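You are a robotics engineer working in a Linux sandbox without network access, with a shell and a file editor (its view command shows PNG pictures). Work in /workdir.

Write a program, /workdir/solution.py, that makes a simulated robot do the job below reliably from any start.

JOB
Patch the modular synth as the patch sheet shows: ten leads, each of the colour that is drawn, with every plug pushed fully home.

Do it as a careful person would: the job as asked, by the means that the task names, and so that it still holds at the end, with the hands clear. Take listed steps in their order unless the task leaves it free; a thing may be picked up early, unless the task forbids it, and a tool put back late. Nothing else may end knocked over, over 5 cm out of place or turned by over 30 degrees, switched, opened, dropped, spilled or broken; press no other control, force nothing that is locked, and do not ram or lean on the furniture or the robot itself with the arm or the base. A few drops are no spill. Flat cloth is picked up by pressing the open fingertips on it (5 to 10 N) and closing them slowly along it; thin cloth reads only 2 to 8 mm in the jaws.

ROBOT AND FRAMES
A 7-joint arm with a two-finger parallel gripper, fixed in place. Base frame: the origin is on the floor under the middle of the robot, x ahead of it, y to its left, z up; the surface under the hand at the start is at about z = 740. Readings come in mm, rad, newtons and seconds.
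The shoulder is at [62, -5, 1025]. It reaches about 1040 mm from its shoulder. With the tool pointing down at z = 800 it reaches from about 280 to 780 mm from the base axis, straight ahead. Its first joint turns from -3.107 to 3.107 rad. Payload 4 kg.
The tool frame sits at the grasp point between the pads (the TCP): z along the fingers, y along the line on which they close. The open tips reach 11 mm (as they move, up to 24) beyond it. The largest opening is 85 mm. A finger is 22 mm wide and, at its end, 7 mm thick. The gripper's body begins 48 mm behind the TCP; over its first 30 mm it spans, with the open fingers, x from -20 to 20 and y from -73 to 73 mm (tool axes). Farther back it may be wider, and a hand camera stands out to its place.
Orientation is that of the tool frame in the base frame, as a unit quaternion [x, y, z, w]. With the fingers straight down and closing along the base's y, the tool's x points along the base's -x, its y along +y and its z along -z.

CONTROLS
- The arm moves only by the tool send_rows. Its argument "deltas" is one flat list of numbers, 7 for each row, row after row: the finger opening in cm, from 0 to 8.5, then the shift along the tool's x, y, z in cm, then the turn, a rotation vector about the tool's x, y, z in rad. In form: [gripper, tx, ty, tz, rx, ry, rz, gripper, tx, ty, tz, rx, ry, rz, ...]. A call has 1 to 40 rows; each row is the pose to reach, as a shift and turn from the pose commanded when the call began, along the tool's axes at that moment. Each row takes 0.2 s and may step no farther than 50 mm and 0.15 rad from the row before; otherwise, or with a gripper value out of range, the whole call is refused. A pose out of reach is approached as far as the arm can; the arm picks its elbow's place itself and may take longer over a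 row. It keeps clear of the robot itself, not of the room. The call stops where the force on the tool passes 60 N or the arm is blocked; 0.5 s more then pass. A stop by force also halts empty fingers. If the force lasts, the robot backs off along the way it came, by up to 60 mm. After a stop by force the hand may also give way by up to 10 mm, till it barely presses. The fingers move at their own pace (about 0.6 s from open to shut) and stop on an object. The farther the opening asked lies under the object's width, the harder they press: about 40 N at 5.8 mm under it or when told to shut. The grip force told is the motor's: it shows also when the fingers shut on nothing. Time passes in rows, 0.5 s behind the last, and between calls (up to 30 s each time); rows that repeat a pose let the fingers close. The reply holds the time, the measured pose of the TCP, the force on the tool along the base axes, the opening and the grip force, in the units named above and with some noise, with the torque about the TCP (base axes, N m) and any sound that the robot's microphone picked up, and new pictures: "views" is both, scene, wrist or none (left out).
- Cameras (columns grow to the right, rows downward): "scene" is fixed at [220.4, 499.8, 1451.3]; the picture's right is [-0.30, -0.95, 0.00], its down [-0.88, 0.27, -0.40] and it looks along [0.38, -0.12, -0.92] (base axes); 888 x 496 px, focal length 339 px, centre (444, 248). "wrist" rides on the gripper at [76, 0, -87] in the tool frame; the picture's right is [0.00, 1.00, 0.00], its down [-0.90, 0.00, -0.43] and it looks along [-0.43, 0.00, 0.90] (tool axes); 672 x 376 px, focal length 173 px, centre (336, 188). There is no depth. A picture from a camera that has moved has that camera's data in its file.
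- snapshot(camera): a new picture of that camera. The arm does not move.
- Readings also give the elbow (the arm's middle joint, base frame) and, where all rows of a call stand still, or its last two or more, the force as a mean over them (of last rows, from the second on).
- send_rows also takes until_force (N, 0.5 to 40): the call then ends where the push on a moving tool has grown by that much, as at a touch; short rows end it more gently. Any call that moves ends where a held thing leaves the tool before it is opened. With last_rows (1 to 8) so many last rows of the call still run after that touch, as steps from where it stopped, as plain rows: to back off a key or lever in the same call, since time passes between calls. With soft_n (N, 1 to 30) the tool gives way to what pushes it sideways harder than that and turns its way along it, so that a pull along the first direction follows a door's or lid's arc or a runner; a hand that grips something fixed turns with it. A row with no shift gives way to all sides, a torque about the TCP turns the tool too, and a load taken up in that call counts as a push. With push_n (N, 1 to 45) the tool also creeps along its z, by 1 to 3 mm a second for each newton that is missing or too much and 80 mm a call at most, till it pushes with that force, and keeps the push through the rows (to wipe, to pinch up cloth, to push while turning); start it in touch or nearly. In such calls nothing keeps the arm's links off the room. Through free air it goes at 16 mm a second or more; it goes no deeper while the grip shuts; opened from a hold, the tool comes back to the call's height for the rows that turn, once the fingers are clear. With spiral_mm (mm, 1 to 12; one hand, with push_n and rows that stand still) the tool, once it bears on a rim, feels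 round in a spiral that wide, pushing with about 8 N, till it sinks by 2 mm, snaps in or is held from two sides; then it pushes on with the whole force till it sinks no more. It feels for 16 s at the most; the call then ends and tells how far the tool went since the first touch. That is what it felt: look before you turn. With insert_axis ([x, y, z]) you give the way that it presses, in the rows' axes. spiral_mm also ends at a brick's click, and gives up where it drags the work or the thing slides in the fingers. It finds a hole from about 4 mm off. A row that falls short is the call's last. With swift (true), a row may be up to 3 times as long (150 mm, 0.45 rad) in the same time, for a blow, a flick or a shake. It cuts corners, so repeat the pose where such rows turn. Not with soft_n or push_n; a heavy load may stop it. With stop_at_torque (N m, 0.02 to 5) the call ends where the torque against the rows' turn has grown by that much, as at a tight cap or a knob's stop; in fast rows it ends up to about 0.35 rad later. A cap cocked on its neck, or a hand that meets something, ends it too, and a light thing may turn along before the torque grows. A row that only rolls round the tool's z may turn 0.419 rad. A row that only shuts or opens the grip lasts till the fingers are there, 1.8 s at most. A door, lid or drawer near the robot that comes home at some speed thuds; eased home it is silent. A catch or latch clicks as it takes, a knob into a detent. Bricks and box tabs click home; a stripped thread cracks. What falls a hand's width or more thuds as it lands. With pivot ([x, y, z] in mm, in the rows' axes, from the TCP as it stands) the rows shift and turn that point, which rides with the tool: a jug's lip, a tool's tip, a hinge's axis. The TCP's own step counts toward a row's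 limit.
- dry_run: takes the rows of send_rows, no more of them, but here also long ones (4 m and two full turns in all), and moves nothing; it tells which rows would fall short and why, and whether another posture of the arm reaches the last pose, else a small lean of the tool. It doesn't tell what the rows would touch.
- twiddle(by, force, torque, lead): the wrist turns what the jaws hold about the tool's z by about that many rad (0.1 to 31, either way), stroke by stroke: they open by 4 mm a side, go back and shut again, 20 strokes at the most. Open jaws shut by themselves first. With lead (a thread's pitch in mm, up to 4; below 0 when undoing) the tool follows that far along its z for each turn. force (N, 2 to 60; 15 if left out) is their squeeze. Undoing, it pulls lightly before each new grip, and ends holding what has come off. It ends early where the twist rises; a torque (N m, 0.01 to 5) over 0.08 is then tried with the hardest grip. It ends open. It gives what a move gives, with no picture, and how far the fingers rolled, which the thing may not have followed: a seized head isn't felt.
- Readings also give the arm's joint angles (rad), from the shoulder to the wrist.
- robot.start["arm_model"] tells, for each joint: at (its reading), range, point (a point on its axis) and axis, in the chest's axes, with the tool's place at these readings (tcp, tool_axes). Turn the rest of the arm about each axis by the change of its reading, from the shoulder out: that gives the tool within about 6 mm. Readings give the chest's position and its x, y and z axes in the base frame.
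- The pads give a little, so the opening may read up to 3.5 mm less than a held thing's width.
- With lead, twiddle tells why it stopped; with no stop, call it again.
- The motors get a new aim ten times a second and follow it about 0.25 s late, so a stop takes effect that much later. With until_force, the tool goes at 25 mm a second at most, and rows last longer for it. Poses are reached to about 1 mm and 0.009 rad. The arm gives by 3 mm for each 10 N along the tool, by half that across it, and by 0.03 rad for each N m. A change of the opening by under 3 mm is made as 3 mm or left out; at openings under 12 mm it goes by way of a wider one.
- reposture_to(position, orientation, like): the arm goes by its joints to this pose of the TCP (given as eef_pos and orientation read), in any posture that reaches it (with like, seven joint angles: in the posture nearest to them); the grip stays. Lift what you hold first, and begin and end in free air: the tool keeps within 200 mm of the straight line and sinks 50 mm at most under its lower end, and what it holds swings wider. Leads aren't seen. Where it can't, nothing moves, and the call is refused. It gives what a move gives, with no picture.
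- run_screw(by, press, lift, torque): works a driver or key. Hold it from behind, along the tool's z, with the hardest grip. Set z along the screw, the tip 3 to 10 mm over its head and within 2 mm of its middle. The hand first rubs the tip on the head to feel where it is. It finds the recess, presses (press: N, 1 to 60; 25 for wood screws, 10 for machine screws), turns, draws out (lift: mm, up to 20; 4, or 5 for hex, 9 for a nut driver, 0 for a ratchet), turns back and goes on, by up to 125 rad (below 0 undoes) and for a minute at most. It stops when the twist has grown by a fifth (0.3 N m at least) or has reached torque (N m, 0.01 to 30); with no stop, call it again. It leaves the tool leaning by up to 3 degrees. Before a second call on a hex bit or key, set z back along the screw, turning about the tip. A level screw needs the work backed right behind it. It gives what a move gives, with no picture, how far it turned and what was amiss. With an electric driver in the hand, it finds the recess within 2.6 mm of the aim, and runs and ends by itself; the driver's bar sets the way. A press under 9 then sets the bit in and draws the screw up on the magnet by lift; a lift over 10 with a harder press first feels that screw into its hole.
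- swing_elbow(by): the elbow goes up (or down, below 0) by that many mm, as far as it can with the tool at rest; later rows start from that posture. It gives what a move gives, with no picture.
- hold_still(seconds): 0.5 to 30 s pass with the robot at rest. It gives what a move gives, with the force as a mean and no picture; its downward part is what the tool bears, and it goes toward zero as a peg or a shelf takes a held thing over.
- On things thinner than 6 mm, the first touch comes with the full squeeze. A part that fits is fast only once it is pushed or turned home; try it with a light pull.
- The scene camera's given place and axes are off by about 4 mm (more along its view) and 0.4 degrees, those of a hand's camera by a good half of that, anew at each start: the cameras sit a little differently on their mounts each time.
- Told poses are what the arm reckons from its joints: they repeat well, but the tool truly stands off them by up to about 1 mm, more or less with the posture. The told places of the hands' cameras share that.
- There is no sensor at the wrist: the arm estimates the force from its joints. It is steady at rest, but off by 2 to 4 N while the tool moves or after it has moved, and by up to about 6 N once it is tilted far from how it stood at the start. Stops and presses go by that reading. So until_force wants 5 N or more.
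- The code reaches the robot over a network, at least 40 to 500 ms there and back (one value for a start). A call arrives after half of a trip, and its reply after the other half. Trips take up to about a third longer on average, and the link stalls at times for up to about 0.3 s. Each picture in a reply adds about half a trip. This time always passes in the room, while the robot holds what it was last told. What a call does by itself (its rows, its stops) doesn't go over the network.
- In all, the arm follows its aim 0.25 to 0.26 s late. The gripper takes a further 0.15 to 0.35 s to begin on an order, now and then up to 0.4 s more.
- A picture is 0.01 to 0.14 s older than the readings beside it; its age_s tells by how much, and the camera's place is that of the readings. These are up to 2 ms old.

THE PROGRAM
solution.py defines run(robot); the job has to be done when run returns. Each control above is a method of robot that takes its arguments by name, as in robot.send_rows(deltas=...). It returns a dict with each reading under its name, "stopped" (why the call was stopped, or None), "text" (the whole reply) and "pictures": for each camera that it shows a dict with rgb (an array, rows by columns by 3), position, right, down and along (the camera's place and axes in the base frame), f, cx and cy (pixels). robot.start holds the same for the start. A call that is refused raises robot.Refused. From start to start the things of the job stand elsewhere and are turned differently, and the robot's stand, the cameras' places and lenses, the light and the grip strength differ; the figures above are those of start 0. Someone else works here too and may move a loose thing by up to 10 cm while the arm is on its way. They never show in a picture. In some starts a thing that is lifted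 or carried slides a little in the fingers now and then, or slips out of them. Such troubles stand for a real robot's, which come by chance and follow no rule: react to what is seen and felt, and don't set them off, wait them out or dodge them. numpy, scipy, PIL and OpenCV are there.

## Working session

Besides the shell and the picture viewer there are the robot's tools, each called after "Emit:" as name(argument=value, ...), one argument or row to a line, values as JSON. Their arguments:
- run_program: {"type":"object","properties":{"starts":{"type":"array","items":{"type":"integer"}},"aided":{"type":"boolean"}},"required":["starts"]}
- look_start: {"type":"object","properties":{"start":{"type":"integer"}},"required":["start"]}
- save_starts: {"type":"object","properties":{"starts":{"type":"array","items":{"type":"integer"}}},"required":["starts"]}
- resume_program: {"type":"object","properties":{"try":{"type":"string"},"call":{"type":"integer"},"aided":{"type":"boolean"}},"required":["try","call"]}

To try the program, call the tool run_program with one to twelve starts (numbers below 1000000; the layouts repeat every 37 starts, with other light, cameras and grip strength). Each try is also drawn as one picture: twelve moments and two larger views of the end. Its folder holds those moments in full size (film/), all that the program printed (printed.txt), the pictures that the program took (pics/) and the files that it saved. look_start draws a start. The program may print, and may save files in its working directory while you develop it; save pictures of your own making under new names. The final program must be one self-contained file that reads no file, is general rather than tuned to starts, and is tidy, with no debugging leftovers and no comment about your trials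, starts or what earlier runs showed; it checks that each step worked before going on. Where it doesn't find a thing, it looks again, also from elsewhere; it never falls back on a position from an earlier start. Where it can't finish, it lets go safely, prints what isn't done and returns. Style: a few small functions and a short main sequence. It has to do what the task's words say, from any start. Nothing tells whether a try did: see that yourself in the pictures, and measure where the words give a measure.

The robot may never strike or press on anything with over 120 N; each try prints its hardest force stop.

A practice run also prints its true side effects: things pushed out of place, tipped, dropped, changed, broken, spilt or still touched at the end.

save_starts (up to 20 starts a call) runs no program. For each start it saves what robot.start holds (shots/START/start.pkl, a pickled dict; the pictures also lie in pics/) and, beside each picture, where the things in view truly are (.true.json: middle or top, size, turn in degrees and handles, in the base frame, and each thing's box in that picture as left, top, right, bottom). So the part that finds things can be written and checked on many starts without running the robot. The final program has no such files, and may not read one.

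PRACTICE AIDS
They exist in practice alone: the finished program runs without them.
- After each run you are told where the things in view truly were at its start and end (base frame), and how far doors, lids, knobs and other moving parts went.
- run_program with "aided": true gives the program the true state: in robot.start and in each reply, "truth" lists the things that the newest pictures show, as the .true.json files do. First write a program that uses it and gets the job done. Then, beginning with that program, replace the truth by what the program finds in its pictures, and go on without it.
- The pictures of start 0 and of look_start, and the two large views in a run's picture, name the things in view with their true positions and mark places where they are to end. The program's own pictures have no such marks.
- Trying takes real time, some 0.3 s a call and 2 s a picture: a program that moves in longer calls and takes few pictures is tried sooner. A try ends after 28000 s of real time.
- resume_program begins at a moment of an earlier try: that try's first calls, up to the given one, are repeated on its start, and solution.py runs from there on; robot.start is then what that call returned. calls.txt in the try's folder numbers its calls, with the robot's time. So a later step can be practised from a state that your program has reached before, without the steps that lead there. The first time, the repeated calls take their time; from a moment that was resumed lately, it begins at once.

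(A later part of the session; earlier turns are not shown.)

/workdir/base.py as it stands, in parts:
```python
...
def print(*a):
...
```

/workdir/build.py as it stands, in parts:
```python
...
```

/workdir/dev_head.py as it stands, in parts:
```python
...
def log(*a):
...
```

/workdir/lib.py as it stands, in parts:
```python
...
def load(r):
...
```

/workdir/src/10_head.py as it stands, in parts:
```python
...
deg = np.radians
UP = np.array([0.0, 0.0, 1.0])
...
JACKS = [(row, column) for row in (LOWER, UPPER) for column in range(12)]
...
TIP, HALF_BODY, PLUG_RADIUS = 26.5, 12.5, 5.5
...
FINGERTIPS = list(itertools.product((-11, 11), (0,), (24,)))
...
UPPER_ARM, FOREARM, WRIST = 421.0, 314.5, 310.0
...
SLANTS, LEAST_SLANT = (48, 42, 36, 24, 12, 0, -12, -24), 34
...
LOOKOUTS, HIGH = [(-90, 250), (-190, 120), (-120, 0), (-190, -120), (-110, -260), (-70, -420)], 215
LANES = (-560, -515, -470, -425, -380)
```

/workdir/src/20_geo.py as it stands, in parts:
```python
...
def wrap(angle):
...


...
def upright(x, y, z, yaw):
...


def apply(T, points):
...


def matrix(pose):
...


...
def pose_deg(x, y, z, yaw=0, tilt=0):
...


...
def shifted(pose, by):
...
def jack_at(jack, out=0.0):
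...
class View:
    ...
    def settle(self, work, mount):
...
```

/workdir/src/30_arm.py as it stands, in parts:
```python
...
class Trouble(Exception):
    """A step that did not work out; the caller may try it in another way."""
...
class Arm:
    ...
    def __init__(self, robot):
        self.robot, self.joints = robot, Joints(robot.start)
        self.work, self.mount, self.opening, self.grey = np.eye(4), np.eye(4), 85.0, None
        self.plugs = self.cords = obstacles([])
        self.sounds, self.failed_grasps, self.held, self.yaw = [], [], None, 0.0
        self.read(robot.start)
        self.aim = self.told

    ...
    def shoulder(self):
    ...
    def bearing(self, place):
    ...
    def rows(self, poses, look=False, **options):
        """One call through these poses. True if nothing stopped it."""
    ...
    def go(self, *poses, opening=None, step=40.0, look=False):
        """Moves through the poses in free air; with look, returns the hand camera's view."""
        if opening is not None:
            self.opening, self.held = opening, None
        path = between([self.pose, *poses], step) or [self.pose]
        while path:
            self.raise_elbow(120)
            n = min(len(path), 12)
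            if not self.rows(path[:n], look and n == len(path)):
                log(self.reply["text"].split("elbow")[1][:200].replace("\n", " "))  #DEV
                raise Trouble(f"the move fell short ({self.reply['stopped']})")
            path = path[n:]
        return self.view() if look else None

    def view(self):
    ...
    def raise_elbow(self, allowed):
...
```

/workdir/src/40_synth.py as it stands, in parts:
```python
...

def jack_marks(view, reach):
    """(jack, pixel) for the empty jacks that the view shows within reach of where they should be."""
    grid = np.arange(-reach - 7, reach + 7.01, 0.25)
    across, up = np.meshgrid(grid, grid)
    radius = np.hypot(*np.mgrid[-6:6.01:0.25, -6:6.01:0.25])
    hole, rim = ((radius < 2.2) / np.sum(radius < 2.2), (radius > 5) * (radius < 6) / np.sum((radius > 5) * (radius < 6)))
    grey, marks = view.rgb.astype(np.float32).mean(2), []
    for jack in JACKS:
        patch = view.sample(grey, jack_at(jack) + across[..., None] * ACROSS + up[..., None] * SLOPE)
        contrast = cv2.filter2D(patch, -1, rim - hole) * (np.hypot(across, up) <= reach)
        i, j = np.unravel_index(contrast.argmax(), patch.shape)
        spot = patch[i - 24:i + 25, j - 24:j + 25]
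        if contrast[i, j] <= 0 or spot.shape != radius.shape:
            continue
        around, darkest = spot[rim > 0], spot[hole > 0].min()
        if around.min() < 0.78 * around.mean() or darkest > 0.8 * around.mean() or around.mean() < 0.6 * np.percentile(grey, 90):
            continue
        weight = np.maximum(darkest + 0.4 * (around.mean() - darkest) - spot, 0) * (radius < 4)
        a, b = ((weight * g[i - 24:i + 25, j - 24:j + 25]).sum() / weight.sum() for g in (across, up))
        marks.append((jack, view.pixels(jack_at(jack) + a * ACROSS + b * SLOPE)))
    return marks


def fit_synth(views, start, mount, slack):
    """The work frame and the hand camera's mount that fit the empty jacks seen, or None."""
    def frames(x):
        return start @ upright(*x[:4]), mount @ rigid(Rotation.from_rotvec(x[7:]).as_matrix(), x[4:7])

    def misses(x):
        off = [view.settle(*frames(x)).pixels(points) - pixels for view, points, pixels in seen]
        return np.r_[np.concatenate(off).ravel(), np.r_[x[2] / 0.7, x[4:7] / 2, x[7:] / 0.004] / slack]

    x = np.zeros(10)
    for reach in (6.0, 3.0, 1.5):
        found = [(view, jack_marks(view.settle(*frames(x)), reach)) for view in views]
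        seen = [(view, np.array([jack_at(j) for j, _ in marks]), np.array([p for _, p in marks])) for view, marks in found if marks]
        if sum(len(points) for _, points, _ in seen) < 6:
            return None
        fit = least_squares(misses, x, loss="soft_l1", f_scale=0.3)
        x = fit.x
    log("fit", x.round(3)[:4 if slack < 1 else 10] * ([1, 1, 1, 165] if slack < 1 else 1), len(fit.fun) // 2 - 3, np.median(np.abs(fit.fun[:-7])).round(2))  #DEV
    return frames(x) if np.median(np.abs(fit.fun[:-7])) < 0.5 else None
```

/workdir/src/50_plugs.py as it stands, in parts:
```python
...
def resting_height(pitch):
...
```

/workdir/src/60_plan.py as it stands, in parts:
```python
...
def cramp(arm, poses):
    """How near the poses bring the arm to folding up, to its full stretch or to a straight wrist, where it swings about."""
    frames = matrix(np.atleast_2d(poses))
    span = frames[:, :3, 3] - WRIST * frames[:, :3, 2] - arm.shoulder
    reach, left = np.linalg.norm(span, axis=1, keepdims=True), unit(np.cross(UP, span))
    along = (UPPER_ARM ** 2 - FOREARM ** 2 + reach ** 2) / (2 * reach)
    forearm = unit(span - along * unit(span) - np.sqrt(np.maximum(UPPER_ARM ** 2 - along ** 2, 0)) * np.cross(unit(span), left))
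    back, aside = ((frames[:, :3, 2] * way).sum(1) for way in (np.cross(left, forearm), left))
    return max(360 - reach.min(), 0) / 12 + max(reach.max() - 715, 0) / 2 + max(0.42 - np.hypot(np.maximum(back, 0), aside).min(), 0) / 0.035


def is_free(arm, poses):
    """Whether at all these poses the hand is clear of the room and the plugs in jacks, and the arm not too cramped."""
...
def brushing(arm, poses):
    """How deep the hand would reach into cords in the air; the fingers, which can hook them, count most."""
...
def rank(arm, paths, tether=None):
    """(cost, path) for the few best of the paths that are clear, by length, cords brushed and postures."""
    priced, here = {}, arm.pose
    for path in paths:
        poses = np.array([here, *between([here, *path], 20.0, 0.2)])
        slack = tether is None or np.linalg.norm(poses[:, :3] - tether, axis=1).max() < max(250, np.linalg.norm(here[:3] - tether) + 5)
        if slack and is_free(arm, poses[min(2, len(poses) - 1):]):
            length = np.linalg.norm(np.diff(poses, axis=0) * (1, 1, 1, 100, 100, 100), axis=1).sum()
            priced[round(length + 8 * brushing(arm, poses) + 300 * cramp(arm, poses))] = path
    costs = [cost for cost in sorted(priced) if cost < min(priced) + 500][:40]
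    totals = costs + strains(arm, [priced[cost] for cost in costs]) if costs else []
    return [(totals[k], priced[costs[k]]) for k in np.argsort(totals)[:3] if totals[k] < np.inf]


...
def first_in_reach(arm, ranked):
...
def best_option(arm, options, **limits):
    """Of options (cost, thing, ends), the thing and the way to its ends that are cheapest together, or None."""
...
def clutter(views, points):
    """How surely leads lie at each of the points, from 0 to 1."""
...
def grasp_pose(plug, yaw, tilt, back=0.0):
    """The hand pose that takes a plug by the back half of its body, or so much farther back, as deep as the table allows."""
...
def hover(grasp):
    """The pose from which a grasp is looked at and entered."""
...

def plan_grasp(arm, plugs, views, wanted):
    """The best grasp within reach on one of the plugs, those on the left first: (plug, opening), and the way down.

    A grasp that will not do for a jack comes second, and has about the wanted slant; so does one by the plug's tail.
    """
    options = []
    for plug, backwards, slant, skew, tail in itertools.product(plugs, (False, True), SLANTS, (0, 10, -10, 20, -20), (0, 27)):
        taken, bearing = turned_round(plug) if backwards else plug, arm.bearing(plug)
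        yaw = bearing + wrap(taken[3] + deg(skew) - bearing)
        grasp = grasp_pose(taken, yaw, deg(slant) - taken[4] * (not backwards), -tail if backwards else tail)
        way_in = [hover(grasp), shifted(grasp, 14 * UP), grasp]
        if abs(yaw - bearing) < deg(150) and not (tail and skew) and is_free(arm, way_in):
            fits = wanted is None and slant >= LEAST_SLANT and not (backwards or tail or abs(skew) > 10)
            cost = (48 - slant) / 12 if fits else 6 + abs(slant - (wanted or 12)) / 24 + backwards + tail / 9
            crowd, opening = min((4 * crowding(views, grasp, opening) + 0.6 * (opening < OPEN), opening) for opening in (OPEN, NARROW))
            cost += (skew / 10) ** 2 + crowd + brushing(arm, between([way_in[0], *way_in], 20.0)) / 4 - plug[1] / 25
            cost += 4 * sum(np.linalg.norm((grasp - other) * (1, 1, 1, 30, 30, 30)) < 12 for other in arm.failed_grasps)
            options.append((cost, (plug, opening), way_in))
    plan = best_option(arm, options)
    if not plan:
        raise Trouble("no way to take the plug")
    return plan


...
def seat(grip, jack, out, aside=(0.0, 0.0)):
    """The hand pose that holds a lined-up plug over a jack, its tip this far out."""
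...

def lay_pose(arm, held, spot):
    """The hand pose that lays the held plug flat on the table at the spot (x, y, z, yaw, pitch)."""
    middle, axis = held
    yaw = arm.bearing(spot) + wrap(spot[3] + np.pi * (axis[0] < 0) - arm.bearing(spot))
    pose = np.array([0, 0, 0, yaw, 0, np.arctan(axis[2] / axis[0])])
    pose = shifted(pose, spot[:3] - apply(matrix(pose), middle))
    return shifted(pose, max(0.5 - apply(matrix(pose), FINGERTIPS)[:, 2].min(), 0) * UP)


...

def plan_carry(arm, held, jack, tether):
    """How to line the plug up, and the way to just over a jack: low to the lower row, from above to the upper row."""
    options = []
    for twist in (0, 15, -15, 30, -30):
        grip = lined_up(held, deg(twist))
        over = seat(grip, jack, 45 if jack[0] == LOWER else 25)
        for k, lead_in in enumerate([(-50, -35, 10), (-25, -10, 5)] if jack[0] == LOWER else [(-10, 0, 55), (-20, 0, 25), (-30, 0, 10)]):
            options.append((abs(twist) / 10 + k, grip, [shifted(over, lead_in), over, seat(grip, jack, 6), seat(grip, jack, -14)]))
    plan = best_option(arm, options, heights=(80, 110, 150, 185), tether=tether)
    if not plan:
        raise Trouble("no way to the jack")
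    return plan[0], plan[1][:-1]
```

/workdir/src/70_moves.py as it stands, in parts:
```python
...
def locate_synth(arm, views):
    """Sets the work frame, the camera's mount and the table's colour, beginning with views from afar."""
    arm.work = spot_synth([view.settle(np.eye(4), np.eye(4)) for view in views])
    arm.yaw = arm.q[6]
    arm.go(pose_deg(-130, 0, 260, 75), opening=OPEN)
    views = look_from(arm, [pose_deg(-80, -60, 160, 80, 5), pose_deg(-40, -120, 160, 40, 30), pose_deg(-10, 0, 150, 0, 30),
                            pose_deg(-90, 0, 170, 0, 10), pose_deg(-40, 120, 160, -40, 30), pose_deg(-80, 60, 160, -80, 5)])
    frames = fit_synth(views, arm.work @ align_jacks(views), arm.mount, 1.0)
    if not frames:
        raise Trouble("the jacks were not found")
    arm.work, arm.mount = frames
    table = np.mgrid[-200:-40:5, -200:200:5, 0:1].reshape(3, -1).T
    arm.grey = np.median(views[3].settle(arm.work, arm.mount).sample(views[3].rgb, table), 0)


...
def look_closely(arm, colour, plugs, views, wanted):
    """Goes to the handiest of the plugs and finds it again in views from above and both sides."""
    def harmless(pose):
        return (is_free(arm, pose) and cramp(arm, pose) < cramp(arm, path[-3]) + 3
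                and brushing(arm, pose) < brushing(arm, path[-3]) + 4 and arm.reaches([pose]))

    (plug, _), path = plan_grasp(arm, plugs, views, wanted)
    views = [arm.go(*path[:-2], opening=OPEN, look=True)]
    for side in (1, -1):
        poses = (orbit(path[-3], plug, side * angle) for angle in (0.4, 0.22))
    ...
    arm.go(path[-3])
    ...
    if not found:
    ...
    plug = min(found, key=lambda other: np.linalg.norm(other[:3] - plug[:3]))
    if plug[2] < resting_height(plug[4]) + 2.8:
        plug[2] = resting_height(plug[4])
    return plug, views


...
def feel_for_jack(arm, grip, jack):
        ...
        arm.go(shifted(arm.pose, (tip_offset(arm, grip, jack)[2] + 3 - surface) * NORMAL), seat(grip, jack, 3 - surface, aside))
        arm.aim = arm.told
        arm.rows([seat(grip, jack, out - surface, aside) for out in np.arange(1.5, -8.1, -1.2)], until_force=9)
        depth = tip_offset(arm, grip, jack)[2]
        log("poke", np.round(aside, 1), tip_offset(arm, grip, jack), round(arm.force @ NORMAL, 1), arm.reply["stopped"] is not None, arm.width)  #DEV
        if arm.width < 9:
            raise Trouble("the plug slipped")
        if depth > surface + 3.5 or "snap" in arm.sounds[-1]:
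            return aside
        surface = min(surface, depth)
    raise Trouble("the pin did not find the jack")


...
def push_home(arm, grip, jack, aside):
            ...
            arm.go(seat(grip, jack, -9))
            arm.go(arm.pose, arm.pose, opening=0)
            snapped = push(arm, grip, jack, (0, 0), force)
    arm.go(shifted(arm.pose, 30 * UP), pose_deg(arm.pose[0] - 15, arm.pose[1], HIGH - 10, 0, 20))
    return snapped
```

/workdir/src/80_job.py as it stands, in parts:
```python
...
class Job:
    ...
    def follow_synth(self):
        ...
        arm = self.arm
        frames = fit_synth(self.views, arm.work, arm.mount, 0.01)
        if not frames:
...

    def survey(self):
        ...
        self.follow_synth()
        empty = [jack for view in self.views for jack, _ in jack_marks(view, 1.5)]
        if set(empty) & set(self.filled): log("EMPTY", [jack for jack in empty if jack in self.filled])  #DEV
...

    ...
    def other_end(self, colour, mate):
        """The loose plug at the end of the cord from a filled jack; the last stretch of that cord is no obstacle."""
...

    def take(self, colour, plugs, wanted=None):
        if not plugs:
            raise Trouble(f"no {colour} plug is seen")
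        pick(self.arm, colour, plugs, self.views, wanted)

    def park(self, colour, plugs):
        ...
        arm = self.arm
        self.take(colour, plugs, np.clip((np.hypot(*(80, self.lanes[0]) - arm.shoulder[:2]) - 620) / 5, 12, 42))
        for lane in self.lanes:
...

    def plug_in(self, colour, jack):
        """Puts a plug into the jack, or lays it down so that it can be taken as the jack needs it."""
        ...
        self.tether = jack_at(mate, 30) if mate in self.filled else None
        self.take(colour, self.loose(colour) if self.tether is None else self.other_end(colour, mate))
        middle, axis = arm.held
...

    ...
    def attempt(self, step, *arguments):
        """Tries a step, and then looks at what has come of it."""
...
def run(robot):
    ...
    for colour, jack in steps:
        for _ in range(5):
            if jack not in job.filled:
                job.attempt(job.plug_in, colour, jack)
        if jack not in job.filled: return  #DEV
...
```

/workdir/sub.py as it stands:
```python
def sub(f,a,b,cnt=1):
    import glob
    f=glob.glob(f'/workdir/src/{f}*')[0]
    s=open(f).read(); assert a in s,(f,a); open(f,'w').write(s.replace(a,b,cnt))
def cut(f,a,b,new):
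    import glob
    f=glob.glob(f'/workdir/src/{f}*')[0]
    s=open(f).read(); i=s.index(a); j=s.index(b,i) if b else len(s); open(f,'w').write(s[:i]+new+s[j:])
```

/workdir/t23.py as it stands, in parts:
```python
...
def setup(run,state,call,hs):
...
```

```bash
cd /workdir && cat > e4.py <<'EOF'
from sub import *
sub('70','''        arm.aim = arm.told
        arm.rows([seat''','''        arm.rows([seat''')
sub('30','self.raise_elbow(120)','self.raise_elbow(110)')
sub('30','n = min(len(path), 12)','n = min(len(path), 7)')
sub('60','max(0.42 - np.hypot(np.maximum(back, 0), aside).min(), 0) / 0.035','max(0.5 - np.hypot(np.maximum(back, 0), aside).min(), 0) ** 2 / 0.005')
sub('60','max(360 - reach.min(), 0) / 12','max(370 - reach.min(), 0) ** 2 / 550')
sub('40','def jack_marks(view, reach):','def jack_marks(view, jacks, reach):')
sub('40','for jack in JACKS:\n        patch','for jack in jacks:\n        patch')
sub('40','def fit_synth(views, start, mount, slack):','def fit_synth(views, jacks, start, mount, slack):')
sub('40','jack_marks(view.settle(*frames(x)), reach)','jack_marks(view.settle(*frames(x)), jacks, reach)')
sub('70','fit_synth(views, arm.work @','fit_synth(views, JACKS, arm.work @')
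sub('80','fit_synth(self.views, arm.work,','fit_synth(self.views, set(JACKS) - set(self.filled), arm.work,')
cut('80','        empty = [','        self.cords =','''        if any("pop" in sound for sound in arm.sounds):
            empty = [jack for view in self.views for jack, _ in jack_marks(view, self.filled, 1.5)]
            log("EMPTY", empty)  #DEV
            self.filled.pop(max(empty, key=empty.count, default=None), None)
        arm.sounds.clear()
''')
sub('70','''    if plug[2] < resting_height(plug[4]) + 2.8:
        plug[2] = resting_height(plug[4])
''','''    if plug[2] < resting_height(plug[4]) + 5:
        plug[4] *= min(abs(plug[4]) / 0.2, 1)
        plug[2] = resting_height(plug[4])
''')
sub('70','''        if arm.width < 9:
            raise Trouble("the plug slipped")
        if depth > surface + 3.5 or "snap" in arm.sounds[-1]:
            return aside
''','''        if depth > surface + 3.5 and arm.width > 9 or "snap" in arm.sounds[-1]:
            return aside
        if arm.width < 9 or depth > surface + 2 and arm.reply["stopped"] and surface > 0:
            raise Trouble("the plug slipped")
''')
sub('70','''        if arm.width < 9 or depth > surface + 2 and arm.reply["stopped"] and surface > 0:''','''        if arm.width < 9 or depth > 3:''')
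sub('70','''            arm.go(arm.pose, arm.pose, opening=0)
''','''            arm.go(arm.pose, arm.pose, opening=0)
            if arm.width < 9:
                break
''')
sub('70','''    arm.go(shifted(arm.pose, 30 * UP), pose_deg(arm.pose[0] - 15, arm.pose[1], HIGH - 10, 0, 20))''','''    arm.go(shifted(arm.pose, 30 * UP), pose_deg(arm.pose[0] - 15, arm.pose[1], HIGH - 10, 0, 20), opening=17)''')
sub('60','seat(grip, jack, 6), seat(grip, jack, -14)]','seat(grip, jack, 6), seat(grip, jack, -10)]')
sub('60','def plan_grasp(arm, plugs, views, wanted):','def plan_grasp(arm, plugs, views, urge):')
sub('60','''    A grasp that will not do for a jack comes second, and has about the wanted slant; so does one by the plug's tail.
''','''    The urge is how much is given for a grasp that will do for a jack: slanted, straight and on the plug's body.
''')
sub('60','''            fits = wanted is None and slant >= LEAST_SLANT and not (backwards or tail or abs(skew) > 10)
            cost = (48 - slant) / 12 if fits else 6 + abs(slant - (wanted or 12)) / 24 + backwards + tail / 9
''','''            fits = urge and slant >= LEAST_SLANT and not (backwards or tail or abs(skew) > 10)
            cost = (48 - slant) / 12 if fits else urge + abs(slant - 12) / 24 + backwards + tail / 9
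''')
sub('60','cost += (skew / 10) ** 2 + crowd','cost += (skew / 7) ** 2 + crowd')
for _ in range(5): sub('70','wanted','urge')
sub('80','def take(self, colour, plugs, wanted=None):','def take(self, colour, plugs, urge):')
sub('80','self.views, wanted)','self.views, urge)')
sub('80','self.take(colour, plugs, np.clip((np.hypot(*(80, self.lanes[0]) - arm.shoulder[:2]) - 620) / 5, 12, 42))','self.take(colour, plugs, 0)')
sub('80','def plug_in(self, colour, jack):','def plug_in(self, colour, jack, urge):')
sub('80','else self.other_end(colour, mate))','else self.other_end(colour, mate), urge)')
sub('80','''        for _ in range(5):
            if jack not in job.filled:
                job.attempt(job.plug_in, colour, jack)''','''        for urge in (5, 8, 11, 5, 8, 11):
            if jack not in job.filled:
                job.attempt(job.plug_in, colour, jack, urge)''')
cut('60','def lay_pose','def plan_carry','''def lay_pose(arm, held, spot, raised=0.0):
    """The hand pose that lays the held plug at the spot (x, y, z, yaw, pitch), flat or with its tip raised by an angle."""
    middle, axis = held
    yaw = arm.bearing(spot) + wrap(spot[3] + np.pi * (axis[0] < 0) - arm.bearing(spot))
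    pose = np.array([0, 0, 0, yaw, 0, np.arctan(axis[2] / axis[0]) + raised])
    pose = shifted(pose, spot[:3] + 20 * raised * UP - apply(matrix(pose), middle))
    return shifted(pose, max(0.5 - apply(matrix(pose), FINGERTIPS)[:, 2].min(), 0) * UP)


def retaking(arm, spot):
    """How awkward it would be to take a plug at this spot for a jack; infinite if it cannot be done."""
    poses = [pose for turn in (-0.15, 0.15) for grasp in [grasp_pose(spot, spot[3] + turn, deg(48))] for pose in (grasp, hover(grasp))]
    return cramp(arm, poses) + brushing(arm, poses) / 8 if is_free(arm, poses) else np.inf


def plan_laying(arm, held, views, tether):
    """The way to a free spot at which the held plug can be laid down and then taken at a slant, its cord straight behind it."""
    here, options = apply(arm.hand, held[0]), []
    footprint = np.mgrid[-24:25:4, -16:17:4, 0:1].reshape(3, -1).T
    for x, y, yaw in itertools.product(range(-190, -60, 20), here[1] + np.arange(-200, 141, 20), deg(np.arange(-120, 106, 15))):
        spot = np.array([x, y, PLUG_RADIUS, yaw, 0])
        laid = lay_pose(arm, held, spot)
        ends = [shifted(laid, 14 * UP), laid, hover(laid)]
        cost = np.linalg.norm(spot[:2] - here[:2]) / 80 + abs(laid[3] - arm.pose[3])
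        if tether is not None:
            away = spot[:3] - tether
            cost += abs(wrap(yaw - np.arctan2(away[1], away[0]))) + abs(np.linalg.norm(away) - 240) / 30 + 99 * (np.linalg.norm(away) > 250)
        if cost < 12 and abs(laid[3] - arm.bearing(spot)) < deg(135) and is_free(arm, ends):
            cost += retaking(arm, spot) + brushing(arm, ends) / 4
            options.append((cost + 8 * clutter(views, apply(upright(x, y, 3, yaw), footprint)).mean(), spot, ends))
    plan = best_option(arm, options, heights=(50, 90, 130, 180), tether=tether)
    if not plan:
        raise Trouble("no place to lay the plug down")
    return plan[1][:-1]


def plan_ferry(arm, held, lane):
    """The way that lifts a lead clear of the table and lays it out along a lane, or None."""
    def aloft(x, y, reach):
        place = np.array([x, y, 365.0])
        tilt = np.arcsin(np.clip((np.linalg.norm((place - arm.shoulder)[:2]) - reach) / WRIST, 0, 0.8))
        return np.r_[place, arm.bearing(place), 0, tilt]

    backwards = held[1][0] < 0
    for far, raised, turn in itertools.product((80, 50, 20, -10), (0, 0.3, 0.6), (0.8, 0.6, -0.8)):
        spot = np.array([far - 260 * backwards, lane, PLUG_RADIUS, np.pi * backwards, 0])
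        spot[3] += arm.bearing(spot) + turn
        laid, paths = lay_pose(arm, held, spot, raised), []
        if backwards or retaking(arm, spot) < 4:
            for reach in (370, 440, 510):
                across = [aloft(-165, y, reach) for y in np.linspace(arm.pose[1], lane, 4)]
                way = across[:4 - backwards] + [aloft(far, lane, reach)] * int(backwards) + [shifted(laid, 20 * UP), laid, hover(laid)]
                paths += [way, [np.r_[arm.pose[:2], 150, arm.pose[3:]], *way]]
        path = first_in_reach(arm, rank(arm, paths))
        if path:
            return path[:-1]


''')
sub('60','if slack and is_free','if slack and is_free')
sub('60','< max(250, np.linalg.norm(here[:3] - tether) + 5)','< max(260, np.linalg.norm(here[:3] - tether) + 5)')
EOF
python3 e4.py && cat > t25.py <<'EOF'
from t23 import *
for run,st,c,hs in (('017_start0',62,80,0),('017_start0',201,216,12),('017_start8',130,140,24),('017_start3',133,146,0),('017_start1',61,74,-12)):
    L=load(run)
    while L[c][0]!='send_rows' or not L[c][2].get('pictures'): c-=1
    arm,job=setup(run,st,c,hs); print(run,arm.pose,arm.shoulder,round(cramp(arm,arm.pose),1),L[c][2]['grip_width']); t=time.time()
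    for l in LANES:
        p=plan_ferry(arm,arm.held,l); print('   ',p and p[-1],end='')
    print(time.time()-t)
for run,st,c,hs in (('017_start1',703,716,12),('017_start8',1000,1013,12)):
    L=load(run)
    while L[c][0]!='send_rows' or not L[c][2].get('pictures'): c-=1
    arm,job=setup(run,st,c,hs); t=time.time(); print(arm.pose,plan_laying(arm,arm.held,job.views,jack_at((0,6 if st==703 else 7),30))[-1],time.time()-t)
EOF
python3 t25.py
```

```text
017_start0 [-172.35 -111.52   94.9     0.13    0.      0.08] [-667.19  -53.54  285.2 ] 0.0 10.8
    [  39.84 -559.85   32.36   -0.01    0.      0.6 ]    [  39.84 -515.29   32.36    0.03    0.      0.6 ]    [  69.88 -470.93   32.36    0.09    0.      0.6 ]    [  70.41 -428.38   32.36    0.34    0.      0.6 ]    [  70.59 -383.85   32.36    0.39    0.      0.6 ]0.29189538955688477
017_start0 [-90.39 189.3   93.4   -0.07   0.     0.22] [-667.19  -53.54  285.2 ] 0.0 10.8
    [  36.31 -559.8    29.9    -0.01    0.      0.81]    [  66.33 -515.64   29.9     0.05    0.      0.81]    [  70.63 -470.86   27.39    0.09    0.      0.51]    [  71.12 -428.13   27.39    0.34    0.      0.51]    [  71.29 -383.56   27.39    0.39    0.      0.51]0.28096652030944824
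017_start8 [-150.9   303.08   86.03    0.16    0.01    0.58] [-468.6   -51.17  284.83] 0.5 10.7
    None    None    None    None    None5.468605995178223
017_start3 [-133.93  285.63   95.04   -0.48    0.      0.07] [-541.52  -36.29  286.14] 0.0 10.9
    [  69.89 -561.01   32.36    0.1     0.      0.6 ]    [  74.74 -515.76   28.7     0.14    0.      0.3 ]    [  74.78 -471.01   28.7     0.19    0.      0.3 ]    [  74.83 -426.27   28.7     0.24    0.      0.3 ]    [  80.   -380.     24.5     0.29    0.      0.  ]0.3135666847229004
017_start1 [-97.81 -64.8   87.01  -0.    -0.4   -0.18] [-489.63 -129.13  284.41] 0.0 22.3
    [  78.39 -560.25   29.43    0.15    0.      0.09]    [  78.41 -515.33   29.43    0.2     0.      0.09]    [  83.62 -469.04   26.26    0.26    0.     -0.21]    [  83.55 -423.82   26.26    0.32    0.     -0.21]    [  83.47 -378.59   26.26    0.39    0.     -0.21]0.2238178253173828
[-44.35 -45.65  94.71  -1.83  -0.     0.02] [-147.85 -202.77   26.26   -2.09    0.      0.21] 3.0948400497436523
[-80.21 -93.9   95.83  -1.46   0.01   0.  ] [-108.89 -250.21   26.26   -1.83    0.      0.21] 3.756520986557007
```

```bash
cd /workdir && python3 - <<'EOF'
from sub import *
sub('60','[np.r_[arm.pose[:2], 150, arm.pose[3:]], *way]','[np.r_[arm.pose[:2], 280, arm.pose[3:]], *way]')
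EOF
python3 t25.py | cut -c1-150 | sed -n '5,6p'; python3 build.py dev
```

```text
017_start8 [-150.9   303.08   86.03    0.16    0.01    0.58] [-468.6   -51.17  284.83] 0.5 10.7
    None    None    None    None    None5.735506534576416
```

Emit:
run_program(
  starts=[0,1,3,8,10,12],
)

```text
start 0: the program ran to its end; ended at 1828 s after 1284 calls; force stops 0; side effects: none; picture: runs/018_start0/film.png
truly, at the start (base frame, mm): yellow patch lead middle [345.0, 366.0, 743.0]; yellow patch plug middle [397.0, 445.0, 745.0], turned 136.0 degrees; yellow patch plug middle [421.0, 421.0, 745.0], turned 136.0 degrees; blue patch lead middle [519.0, 236.0, 743.0]; blue patch plug middle [579.0, 309.0, 745.0], turned 130.0 degrees; blue patch plug middle [600.0, 283.0, 745.0], turned 130.0 degrees; yellow patch lead middle [144.0, 522.0, 743.0]; yellow patch plug middle [217.0, 581.0, 745.0], turned 118.0 degrees; yellow patch plug middle [233.0, 551.0, 745.0], turned 118.0 degrees; red patch lead middle [468.0, 787.0, 743.0]; red patch plug middle [377.0, 775.0, 745.0], turned 108.0 degrees; red patch plug middle [384.0, 742.0, 745.0], turned 109.0 degrees; green patch lead middle [421.0, 221.0, 743.0]; green patch plug middle [465.0, 304.0, 745.0], turned 142.0 degrees; green patch plug middle [491.0, 283.0, 745.0], turned 142.0 degrees; green patch lead middle [315.0, 443.0, 743.0]
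truly, at the end (base frame, mm): yellow patch lead middle [356.0, 561.0, 852.0]; yellow patch plug middle [428.0, 566.0, 798.0], turned 131.0 degrees; yellow patch plug middle [408.0, 630.0, 827.0], turned 107.0 degrees; blue patch lead middle [401.0, 513.0, 854.0]; blue patch plug middle [470.0, 523.0, 798.0], turned 133.0 degrees; blue patch plug middle [450.0, 587.0, 827.0], turned 115.0 degrees; yellow patch lead middle [432.0, 483.0, 843.0]; yellow patch plug middle [511.0, 480.0, 798.0], turned 132.0 degrees; yellow patch plug middle [470.0, 565.0, 827.0], turned 105.0 degrees; red patch lead middle [657.0, 152.0, 745.0]; red patch plug middle [722.0, 279.0, 746.0], turned 146.0 degrees; red patch plug middle [699.0, 17.0, 747.0], turned 24.0 degrees; green patch lead middle [497.0, 416.0, 849.0]; green patch plug middle [574.0, 415.0, 798.0], turned 148.0 degrees; green patch plug middle [533.0, 500.0, 827.0], turned 104.0 degrees; green patch lead middle [823.0, 46.0, 743.0]

start 1: the program ran to its end; ended at 1651 s after 1177 calls; force stops 0; side effects: none; picture: runs/018_start1/film.png
truly, at the start (base frame, mm): yellow patch lead middle [308.0, 83.0, 744.0]; yellow patch plug middle [394.0, 117.0, 746.0], turned 101.0 degrees; yellow patch plug middle [404.0, 89.0, 745.0], turned 100.0 degrees; blue patch lead middle [356.0, -104.0, 743.0]; blue patch plug middle [447.0, -81.0, 745.0], turned 94.0 degrees; blue patch plug middle [449.0, -114.0, 745.0], turned 94.0 degrees; yellow patch lead middle [453.0, 379.0, 743.0]; yellow patch plug middle [541.0, 414.0, 745.0], turned 101.0 degrees; yellow patch plug middle [548.0, 381.0, 745.0], turned 102.0 degrees; red patch lead middle [711.0, 381.0, 743.0]; red patch plug middle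 [617.0, 380.0, 745.0], turned 101.0 degrees; red patch plug middle [623.0, 347.0, 745.0], turned 101.0 degrees; green patch lead middle [346.0, -20.0, 743.0]; green patch plug middle [440.0, -12.0, 745.0], turned 84.0 degrees; green patch plug middle [437.0, -46.0, 745.0], turned 84.0 degrees; green patch lead middle [369.0, 113.0, 743.0]
truly, at the end (base frame, mm): yellow patch lead middle [508.0, 231.0, 853.0]; yellow patch plug middle [560.0, 182.0, 798.0], turned 84.0 degrees; yellow patch plug middle [596.0, 238.0, 827.0], turned 71.0 degrees; blue patch lead middle [509.0, 183.0, 840.0]; blue patch plug middle [590.0, 179.0, 827.0], turned 140.0 degrees; blue patch plug middle [555.0, 122.0, 798.0], turned 92.0 degrees; yellow patch lead middle [497.0, 115.0, 837.0]; yellow patch plug middle [587.0, 149.0, 827.0], turned 104.0 degrees; yellow patch plug middle [549.0, 62.0, 798.0], turned 89.0 degrees; red patch lead middle [511.0, 80.0, 848.0]; red patch plug middle [543.0, 2.0, 798.0], turned -95.0 degrees; red patch plug middle [584.0, 119.0, 827.0], turned 84.0 degrees; green patch lead middle [492.0, 32.0, 848.0]; green patch plug middle [540.0, -27.0, 798.0], turned 83.0 degrees; green patch plug middle [578.0, 59.0, 827.0], turned 55.0 degrees; green patch lead middle [454.0, -504.0, 743.0]

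start 3: the program ran to its end; ended at 2278 s after 1507 calls; force stops 0; side effects: none; picture: runs/018_start3/film.png
truly, at the start (base frame, mm): yellow patch lead middle [254.0, 293.0, 743.0]; yellow patch plug middle [317.0, 363.0, 745.0], turned 127.0 degrees; yellow patch plug middle [338.0, 336.0, 745.0], turned 127.0 degrees; blue patch lead middle [437.0, 141.0, 743.0]; blue patch plug middle [481.0, 223.0, 745.0], turned 142.0 degrees; blue patch plug middle [508.0, 202.0, 745.0], turned 142.0 degrees; yellow patch lead middle [76.0, 475.0, 743.0]; yellow patch plug middle [161.0, 516.0, 745.0], turned 105.0 degrees; yellow patch plug middle [170.0, 483.0, 745.0], turned 105.0 degrees; red patch lead middle [328.0, 687.0, 743.0]; red patch plug middle [266.0, 617.0, 745.0], turned 149.0 degrees; red patch plug middle [295.0, 599.0, 745.0], turned 149.0 degrees; green patch lead middle [364.0, 198.0, 744.0]; green patch plug middle [425.0, 265.0, 745.0], turned 125.0 degrees; green patch plug middle [450.0, 244.0, 745.0], turned 128.0 degrees; green patch lead middle [224.0, 335.0, 743.0]
truly, at the end (base frame, mm): yellow patch lead middle [297.0, 458.0, 852.0]; yellow patch plug middle [369.0, 464.0, 798.0], turned 130.0 degrees; yellow patch plug middle [351.0, 528.0, 827.0], turned 116.0 degrees; blue patch lead middle [331.0, 410.0, 846.0]; blue patch plug middle [391.0, 483.0, 827.0], turned 92.0 degrees; blue patch plug middle [409.0, 419.0, 798.0], turned 138.0 degrees; yellow patch lead middle [369.0, 385.0, 842.0]; yellow patch plug middle [411.0, 461.0, 827.0], turned -85.0 degrees; yellow patch plug middle [449.0, 375.0, 798.0], turned 132.0 degrees; red patch lead middle [471.0, 238.0, 777.0]; red patch plug middle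 [529.0, 285.0, 798.0], turned -49.0 degrees; red patch plug middle [563.0, 229.0, 745.0], turned -106.0 degrees; green patch lead middle [430.0, 314.0, 839.0]; green patch plug middle [509.0, 308.0, 798.0], turned 131.0 degrees; green patch plug middle [471.0, 394.0, 827.0], turned 98.0 degrees; green patch lead middle [747.0, -31.0, 743.0]

start 8: the program ran to its end; ended at 2443 s after 1403 calls; force stops 0; side effects: none; picture: runs/018_start8/film.png
truly, at the start (base frame, mm): yellow patch lead middle [363.0, 53.0, 743.0]; yellow patch plug middle [456.0, 72.0, 745.0], turned 91.0 degrees; yellow patch plug middle [457.0, 38.0, 745.0], turned 91.0 degrees; blue patch lead middle [292.0, -143.0, 743.0]; blue patch plug middle [384.0, -126.0, 745.0], turned 92.0 degrees; blue patch plug middle [385.0, -160.0, 745.0], turned 89.0 degrees; yellow patch lead middle [357.0, 306.0, 743.0]; yellow patch plug middle [448.0, 332.0, 745.0], turned 95.0 degrees; yellow patch plug middle [451.0, 298.0, 745.0], turned 95.0 degrees; red patch lead middle [626.0, 305.0, 743.0]; red patch plug middle [534.0, 324.0, 745.0], turned 89.0 degrees; red patch plug middle [533.0, 290.0, 745.0], turned 89.0 degrees; green patch lead middle [364.0, -99.0, 743.0]; green patch plug middle [453.0, -68.0, 745.0], turned 98.0 degrees; green patch plug middle [458.0, -102.0, 745.0], turned 99.0 degrees; green patch lead middle [354.0, 112.0, 743.0]
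truly, at the end (base frame, mm): yellow patch lead middle [481.0, 171.0, 852.0]; yellow patch plug middle [534.0, 120.0, 798.0], turned 85.0 degrees; yellow patch plug middle [567.0, 178.0, 828.0], turned 68.0 degrees; blue patch lead middle [415.0, 19.0, 776.0]; blue patch plug middle [528.0, 30.0, 798.0], turned 83.0 degrees; blue patch plug middle [339.0, -89.0, 746.0], turned -30.0 degrees; yellow patch lead middle [474.0, 63.0, 841.0]; yellow patch plug middle [526.0, 1.0, 798.0], turned 83.0 degrees; yellow patch plug middle [561.0, 88.0, 827.0], turned 48.0 degrees; red patch lead middle [501.0, -28.0, 826.0]; red patch plug middle [453.0, -98.0, 759.0], turned -157.0 degrees; red patch plug middle [498.0, -56.0, 759.0], turned -167.0 degrees; green patch lead middle [471.0, -33.0, 823.0]; green patch plug middle [555.0, -2.0, 827.0], turned 110.0 degrees; green patch plug middle [520.0, -89.0, 798.0], turned 91.0 degrees; green patch lead middle [439.0, -519.0, 743.0]

start 10: the program ran to its end; ended at 1336 s after 875 calls; force stops 0; side effects: none; picture: runs/018_start10/film.png
truly, at the start (base frame, mm): yellow patch lead middle [196.0, 357.0, 743.0]; yellow patch plug middle [257.0, 429.0, 745.0], turned 129.0 degrees; yellow patch plug middle [279.0, 402.0, 745.0], turned 129.0 degrees; blue patch lead middle [305.0, 216.0, 745.0]; blue patch plug middle [386.0, 265.0, 746.0], turned 110.0 degrees; blue patch plug middle [400.0, 224.0, 745.0], turned 107.0 degrees; yellow patch lead middle [99.0, 510.0, 744.0]; yellow patch plug middle [126.0, 601.0, 745.0], turned 174.0 degrees; red patch lead middle [247.0, 718.0, 743.0]; red patch plug middle [162.0, 680.0, 745.0], turned 124.0 degrees; red patch plug middle [181.0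, 652.0, 745.0], turned 124.0 degrees; green patch lead middle [289.0, 233.0, 746.0]; green patch plug middle [334.0, 314.0, 746.0], turned 140.0 degrees; green patch plug middle [361.0, 295.0, 746.0], turned 142.0 degrees; green patch lead middle [176.0, 426.0, 743.0]; green patch plug middle [220.0, 509.0, 745.0], turned 141.0 degrees
truly, at the end (base frame, mm): yellow patch lead middle [214.0, 554.0, 851.0]; yellow patch plug middle [286.0, 563.0, 798.0], turned 132.0 degrees; yellow patch plug middle [265.0, 627.0, 827.0], turned 116.0 degrees; blue patch lead middle [257.0, 512.0, 848.0]; blue patch plug middle [328.0, 520.0, 798.0], turned 134.0 degrees; blue patch plug middle [307.0, 584.0, 827.0], turned 100.0 degrees; yellow patch lead middle [592.0, 163.0, 745.0]; yellow patch plug middle [716.0, 242.0, 747.0], turned 123.0 degrees; yellow patch plug middle [533.0, 28.0, 746.0], turned -21.0 degrees; red patch lead middle [654.0, 116.0, 745.0]; red patch plug middle [512.0, 113.0, 746.0], turned 90.0 degrees; green patch lead middle [647.0, 135.0, 743.0]; green patch plug middle [781.0, 190.0, 746.0], turned 119.0 degrees; green patch plug middle [560.0, 19.0, 746.0], turned -34.0 degrees; green patch lead middle [747.0, 58.0, 745.0]; green patch plug middle [632.0, -31.0, 747.0], turned -54.0 degrees

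start 12: the program ran to its end; ended at 1306 s after 777 calls; force stops 0; side effects: none; picture: runs/018_start12/film.png
truly, at the start (base frame, mm): yellow patch lead middle [410.0, 17.0, 743.0]; yellow patch plug middle [503.0, 30.0, 745.0], turned 87.0 degrees; yellow patch plug middle [501.0, -4.0, 745.0], turned 87.0 degrees; blue patch lead middle [305.0, -236.0, 743.0]; blue patch plug middle [380.0, -180.0, 745.0], turned 116.0 degrees; blue patch plug middle [395.0, -210.0, 745.0], turned 116.0 degrees; yellow patch lead middle [386.0, 223.0, 743.0]; yellow patch plug middle [460.0, 281.0, 745.0], turned 117.0 degrees; yellow patch plug middle [476.0, 251.0, 745.0], turned 117.0 degrees; red patch lead middle [755.0, 228.0, 743.0]; red patch plug middle [667.0, 260.0, 745.0], turned 81.0 degrees; red patch plug middle [661.0, 226.0, 745.0], turned 81.0 degrees; green patch lead middle [367.0, -140.0, 743.0]; green patch plug middle [456.0, -112.0, 745.0], turned 97.0 degrees; green patch plug middle [461.0, -145.0, 745.0], turned 97.0 degrees; green patch lead middle [332.0, 32.0, 744.0]
truly, at the end (base frame, mm): yellow patch lead middle [501.0, 133.0, 847.0]; blue patch lead middle [304.0, -238.0, 743.0]; blue patch plug middle [384.0, -198.0, 746.0], turned 103.0 degrees; blue patch plug middle [395.0, -210.0, 746.0], turned 116.0 degrees; yellow patch lead middle [504.0, -424.0, 745.0]; yellow patch plug middle [652.0, -448.0, 746.0], turned 81.0 degrees; yellow patch plug middle [365.0, -479.0, 746.0], turned -67.0 degrees; red patch lead middle [499.0, -480.0, 747.0]; red patch plug middle [619.0, -557.0, 746.0], turned -126.0 degrees; green patch lead middle [528.0, -490.0, 744.0]; green patch plug middle [662.0, -536.0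, 746.0], turned 72.0 degrees; green patch plug middle [394.0, -535.0, 746.0], turned -73.0 degrees; green patch lead middle [532.0, -547.0, 743.0]; green patch plug middle [475.0, -423.0, 746.0], turned -172.0 degrees; green patch plug middle [667.0, -576.0, 746.0], turned 86.0 degrees; red patch lead middle [437.0, -305.0, 743.0]
```

```bash
cd /workdir; python3 rep.py 018 -v | tr '\n' ' ' | sed 's/018_/\n\n018_/g; s/ p([^)]*)/ p/g; s/   */  /g'; python3 - <<'EOF'
import cv2,numpy as np
ims=[cv2.imread(f'/workdir/runs/018_start{s}/film.png')[620:980] for s in (0,1,3,8)]
cv2.imwrite('/workdir/v/a.png',np.vstack(ims))
EOF
ls runs/018_start1 runs/018_start1/film | head -30 | tr '\n' ' '
```

```text
018_start0 1828s 2231r  32:gP5 g0,12,0,1  67:gP4 g0,0,0,14  102:rP3 g-170,23,0,0  138:yP2 g0,12,0,0  170:bP1 g0,12,0,0  204:yL2 g0,0,0,0 RG  235:yL2 g0,48,0,0. p  275:yU0 g0,48,1,0. p p  320:wL3 g0,12,0,0 RG  357:wL3 g0,48,0,0. p  395:wU1 g0,48,0,0. p  432:bL4 g0,12,0,2 RG  466:bL4 g0,48,0,1. p  510:bU2 g0,48,0,0. p p  553:bL5 g0,48,0,2.. p  587:yL6 g0,36,0,0. p p  628:yU3 g0,48,0,0. p  667:wL7 g-180,24,0,0 RG  699:wL7 g0,48,0,0 RG  732:wL7 g10,42,0,20 !742:something is under the fingers!  757:wL7 g10,36,0,0. p p  801:wU5 g0,42,1,0 RG  838:wU5 g0,48,0,0.. p  878:rL8 g0,12,0,0 RG  906:rL8 g0,48,0,2. p  947:rU4 g0,48,0,6.. p  986:gL9 g0,36,0,1.. p  1028:gU6 g0,48,0,2. p  1067:bU9 g0,12,1,0 RG  1099:bU9 g10,36,7,1 !1114:no way to the jack!  1136:bU9 g10,36,3,1 !1151:no way to the jack!  1173:bU9 g10,36,3,1 !1188:no way to the jack!  1210:bU9 g10,36,3,1 !1225:no way to the jack!  1247:bU9 g10,36,2,1 !1262:no way to the jack! 

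018_start1 1651s 1994r  31:gP5 g0,0,0,1  67:gP4 g0,-12,0,6  103:rP3 g-180,12,0,2  136:yP2 g0,12,0,6  169:bP1 g0,12,0,1  201:yL2 g0,-12,0,0 RG  232:yL2 g0,48,0,0. p  268:yU0 g0,48,0,0. p  306:wL3 g0,0,0,0 RG  338:wL3 g0,48,0,0. p  377:wU1 g0,48,0,0. p  414:bL4 g0,-12,0,2 RG  448:bL4 g0,48,0,12. p  487:bU2 g0,36,3,0. p  527:bL5 g0,48,0,0. p  570:yL6 g0,48,0,1. p  607:yU3 g0,48,0,7.. p p  654:wL7 g180,2,0,0 RG  687:wL7 g0,48,0,0. p  727:wU5 g-10,48,20,0.... p p  774:rL8 g0,0,0,2 !787:the fingers closed to 0.0 mm, not on o!  801:rL8 g0,48,0,1. p  845:rU4 g0,0,0,0 RG  878:rU4 g0,42,0,1. p  915:gL9 g0,48,0,6. p  952:gU6 g-10,48,0,18.. p  991:bU9 !997:the plug is not where it was!  1013:bU9 g-180,23,2,0 RG  1048:bU9 g0,12,1,0 RG  1085:bU9 g0,-24,0,0 RG  1124:bU9 g0,0,8,0 RG  1162:bU9 !1162:no way to take the plug! 

018_start10 1336s 1359r  31:gP5 g170,12,0,12  73:gP4 g0,-12,0,13  109:rP3 g0,0,0,0  147:yP2 g0,12,0,0  181:bP1 g0,12,0,0  215:yL2 g0,0,0,2 RG  248:yL2 g0,48,0,0. p  286:yU0 g0,48,0,0. p p  328:wL3 g0,0,0,0 RG  360:wL3 g0,48,0,0. p  399:wU1 g0,48,0,0. p p  442:bL4 g0,0,0,4 RG  475:bL4 g0,0,0,1 RG  511:bL4 g-10,36,0,0. p  550:bU2 g0,42,0,7 RG  586:bU2 g0,48,0,6. p  625:bL5 g0,48,0,7 RG  662:bL5 g0,48,0,1. p  700:yL6 !711:the plug is not where it was!  730:yL6 !741:the plug is not where it was!  759:yL6 !769:the plug is not where it was!  788:yL6 !798:the plug is not where it was!  817:yL6 !827:the plug is not where it was!  846:yL6 !856:the plug is not where it was! 

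018_start12 1306s 1302r  30:gP5 g0,-12,0,7 <66:SHIFTED>  66:gP4 g0,0,0,9  100:rP3 g-180,29,0,0 <135:RELOCATE>  166:yP2 g0,0,0,0  202:bP1 g0,0,0,0  236:yL2 g0,0,0,0 RG  268:yL2 g0,0,0,0 RG  301:yL2 g0,0,0,0 RG  335:yL2 g10,36,0,0 !353:the fingers closed to 0.0 mm, not on o! <371:RELOCATE>  401:yL2 g0,48,0,0. p  437:yU0 !443:the move fell short (stopped in row 3:!  462:yU0 g0,48,0,0... p p  510:wL3 g0,0,0,0 RG  543:wL3 g0,48,0,0. p <578:RELOCATE>  609:wU1 g0,48,0,0. p  645:bL4 g0,48,0,0.... p  693:bU2 !693:no way to take the plug!  707:bU2 !707:no way to take the plug!  721:bU2 !721:no way to take the plug!  735:bU2 !735:no way to take the plug!  749:bU2 !749:no way to take the plug!  763:bU2 !763:no way to take the plug! 

018_start3 2278s 2877r  32:gP5 g0,0,0,18  68:gP4 g0,0,0,22  102:rP3 g-180,12,0,0  135:yP2 g0,0,0,0  167:bP1 g-180,11,0,0  209:yL2 g0,0,0,0 RG  239:yL2 g0,48,0,0. p  276:yU0 g0,48,0,0. p  316:wL3 g10,48,0,0 RG  350:wL3 g0,48,0,0 RG  385:wL3 g0,48,0,0. p  426:wU1 g0,48,16,0. p  464:bL4 g0,0,0,4 RG  499:bL4 g-0,48,0,1. p  539:bU2 g0,48,0,0. p  581:bL5 g0,48,0,1. p  620:yL6 g0,48,0,0. p  664:yU3 g0,36,17,5 RG  701:yU3 g0,36,10,3 !715:no way to the jack!  737:yU3 g0,48,0,0. p  775:wL7 g-180,36,0,0 RG  806:wL7 g-10,36,0,0..................... p  885:wU5 g0,48,0,13. p  928:rL8 g0,0,0,9 RG  957:rL8 g0,36,0,0. p  998:rU4 g-180,27,5,1 !1009:something is under the fingers!  1024:rU4 g0,42,6,7. p  1062:gL9 g0,24,0,5 RG  1095:gL9 g0,12,0,1 RG  1129:gL9 g0,48,0,2. p  1176:gU6 g0,48,0,1. p  1219:bU9 g0,48,0,1. p  1259:rL10 g0,48,0,3. p p p  1308:rU8 g0,36,6,0 !1322:no way to the jack!  1343:rU8 g0,36,3,0 !1357:no way to the jack!  1379:rU8 g-180,36,0,0 RG  1418:rU8 g0,36,2,0 !1432:no way to the jack!  1455:rU8 g0,36,3,0 !1469:no way to the jack!  1492:rU8 !1492:no way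 to take the plug! 

018_start8 2442s 2878r  30:gP5 g0,-12,0,2  67:gP4 g0,0,0,14  103:rP3 g-180,12,0,0  138:yP2 g0,0,0,0  174:bP1 g0,0,0,7  208:yL2 g0,0,0,0 RG  239:yL2 g-10,48,0,0. p  279:yU0 g0,48,1,0. p  313:wL3 g0,-12,0,0 RG  347:wL3 g10,48,0,0 RG  378:wL3 g10,48,0,0 RG  415:wL3 g10,48,0,0 RG  450:wL3 g10,48,0,0. p  490:wU1 g0,36,4,0. p  530:bL4 g10,48,0,6. p  567:bU2 g0,48,0,0. p  605:bL5 g0,-12,0,5 !615:something is under the fingers!  629:bL5 g-180,11,0,8 RG  665:bL5 g-0,48,0,4 RG  700:bL5 g0,48,0,0.. p  740:yL6 g0,48,0,0. p  776:yU3 !786:the plug is not where it was!  801:yU3 g-10,48,0,14... p  844:wL7 g-180,12,0,0 RG  876:wL7 g0,48,0,0... p  920:wU5 g0,36,7,0. p  954:rL8 g0,0,0,0 RG  984:rL8 g10,48,0,3. p  1027:rU4 g-10,48,0,0. p  1070:gL9 g0,48,0,8. p p  1110:gU6 g0,48,0,5 !1124:no way to the jack!  1147:gU6 g0,48,0,4. p  1184:bU9 g0,-12,0,0 RG  1221:bU9 g0,36,8,0 !1233:no way to the jack!  1254:bU9 g0,36,4,1 !1266:no way to the jack!  1289:bU9 g0,-24,0,0 RG  1329:bU9 g0,-24,2,16 RG  1366:bU9 g-180,37,0,1 RG runs/018_start1: calls.txt cords_1013.pkl cords_103.pkl cords_1048.pkl cords_1085.pkl cords_1124.pkl cords_1162.pkl cords_1177.pkl cords_136.pkl cords_169.pkl cords_201.pkl cords_232.pkl cords_268.pkl cords_306.pkl cords_31.pkl cords_338.pkl cords_377.pkl cords_414.pkl cords_448.pkl cords_487.pkl cords_527.pkl cords_570.pkl cords_607.pkl cords_654.pkl cords_67.pkl cords_687.pkl cords_727.pkl cords_774.pkl cords_801.pkl 
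```

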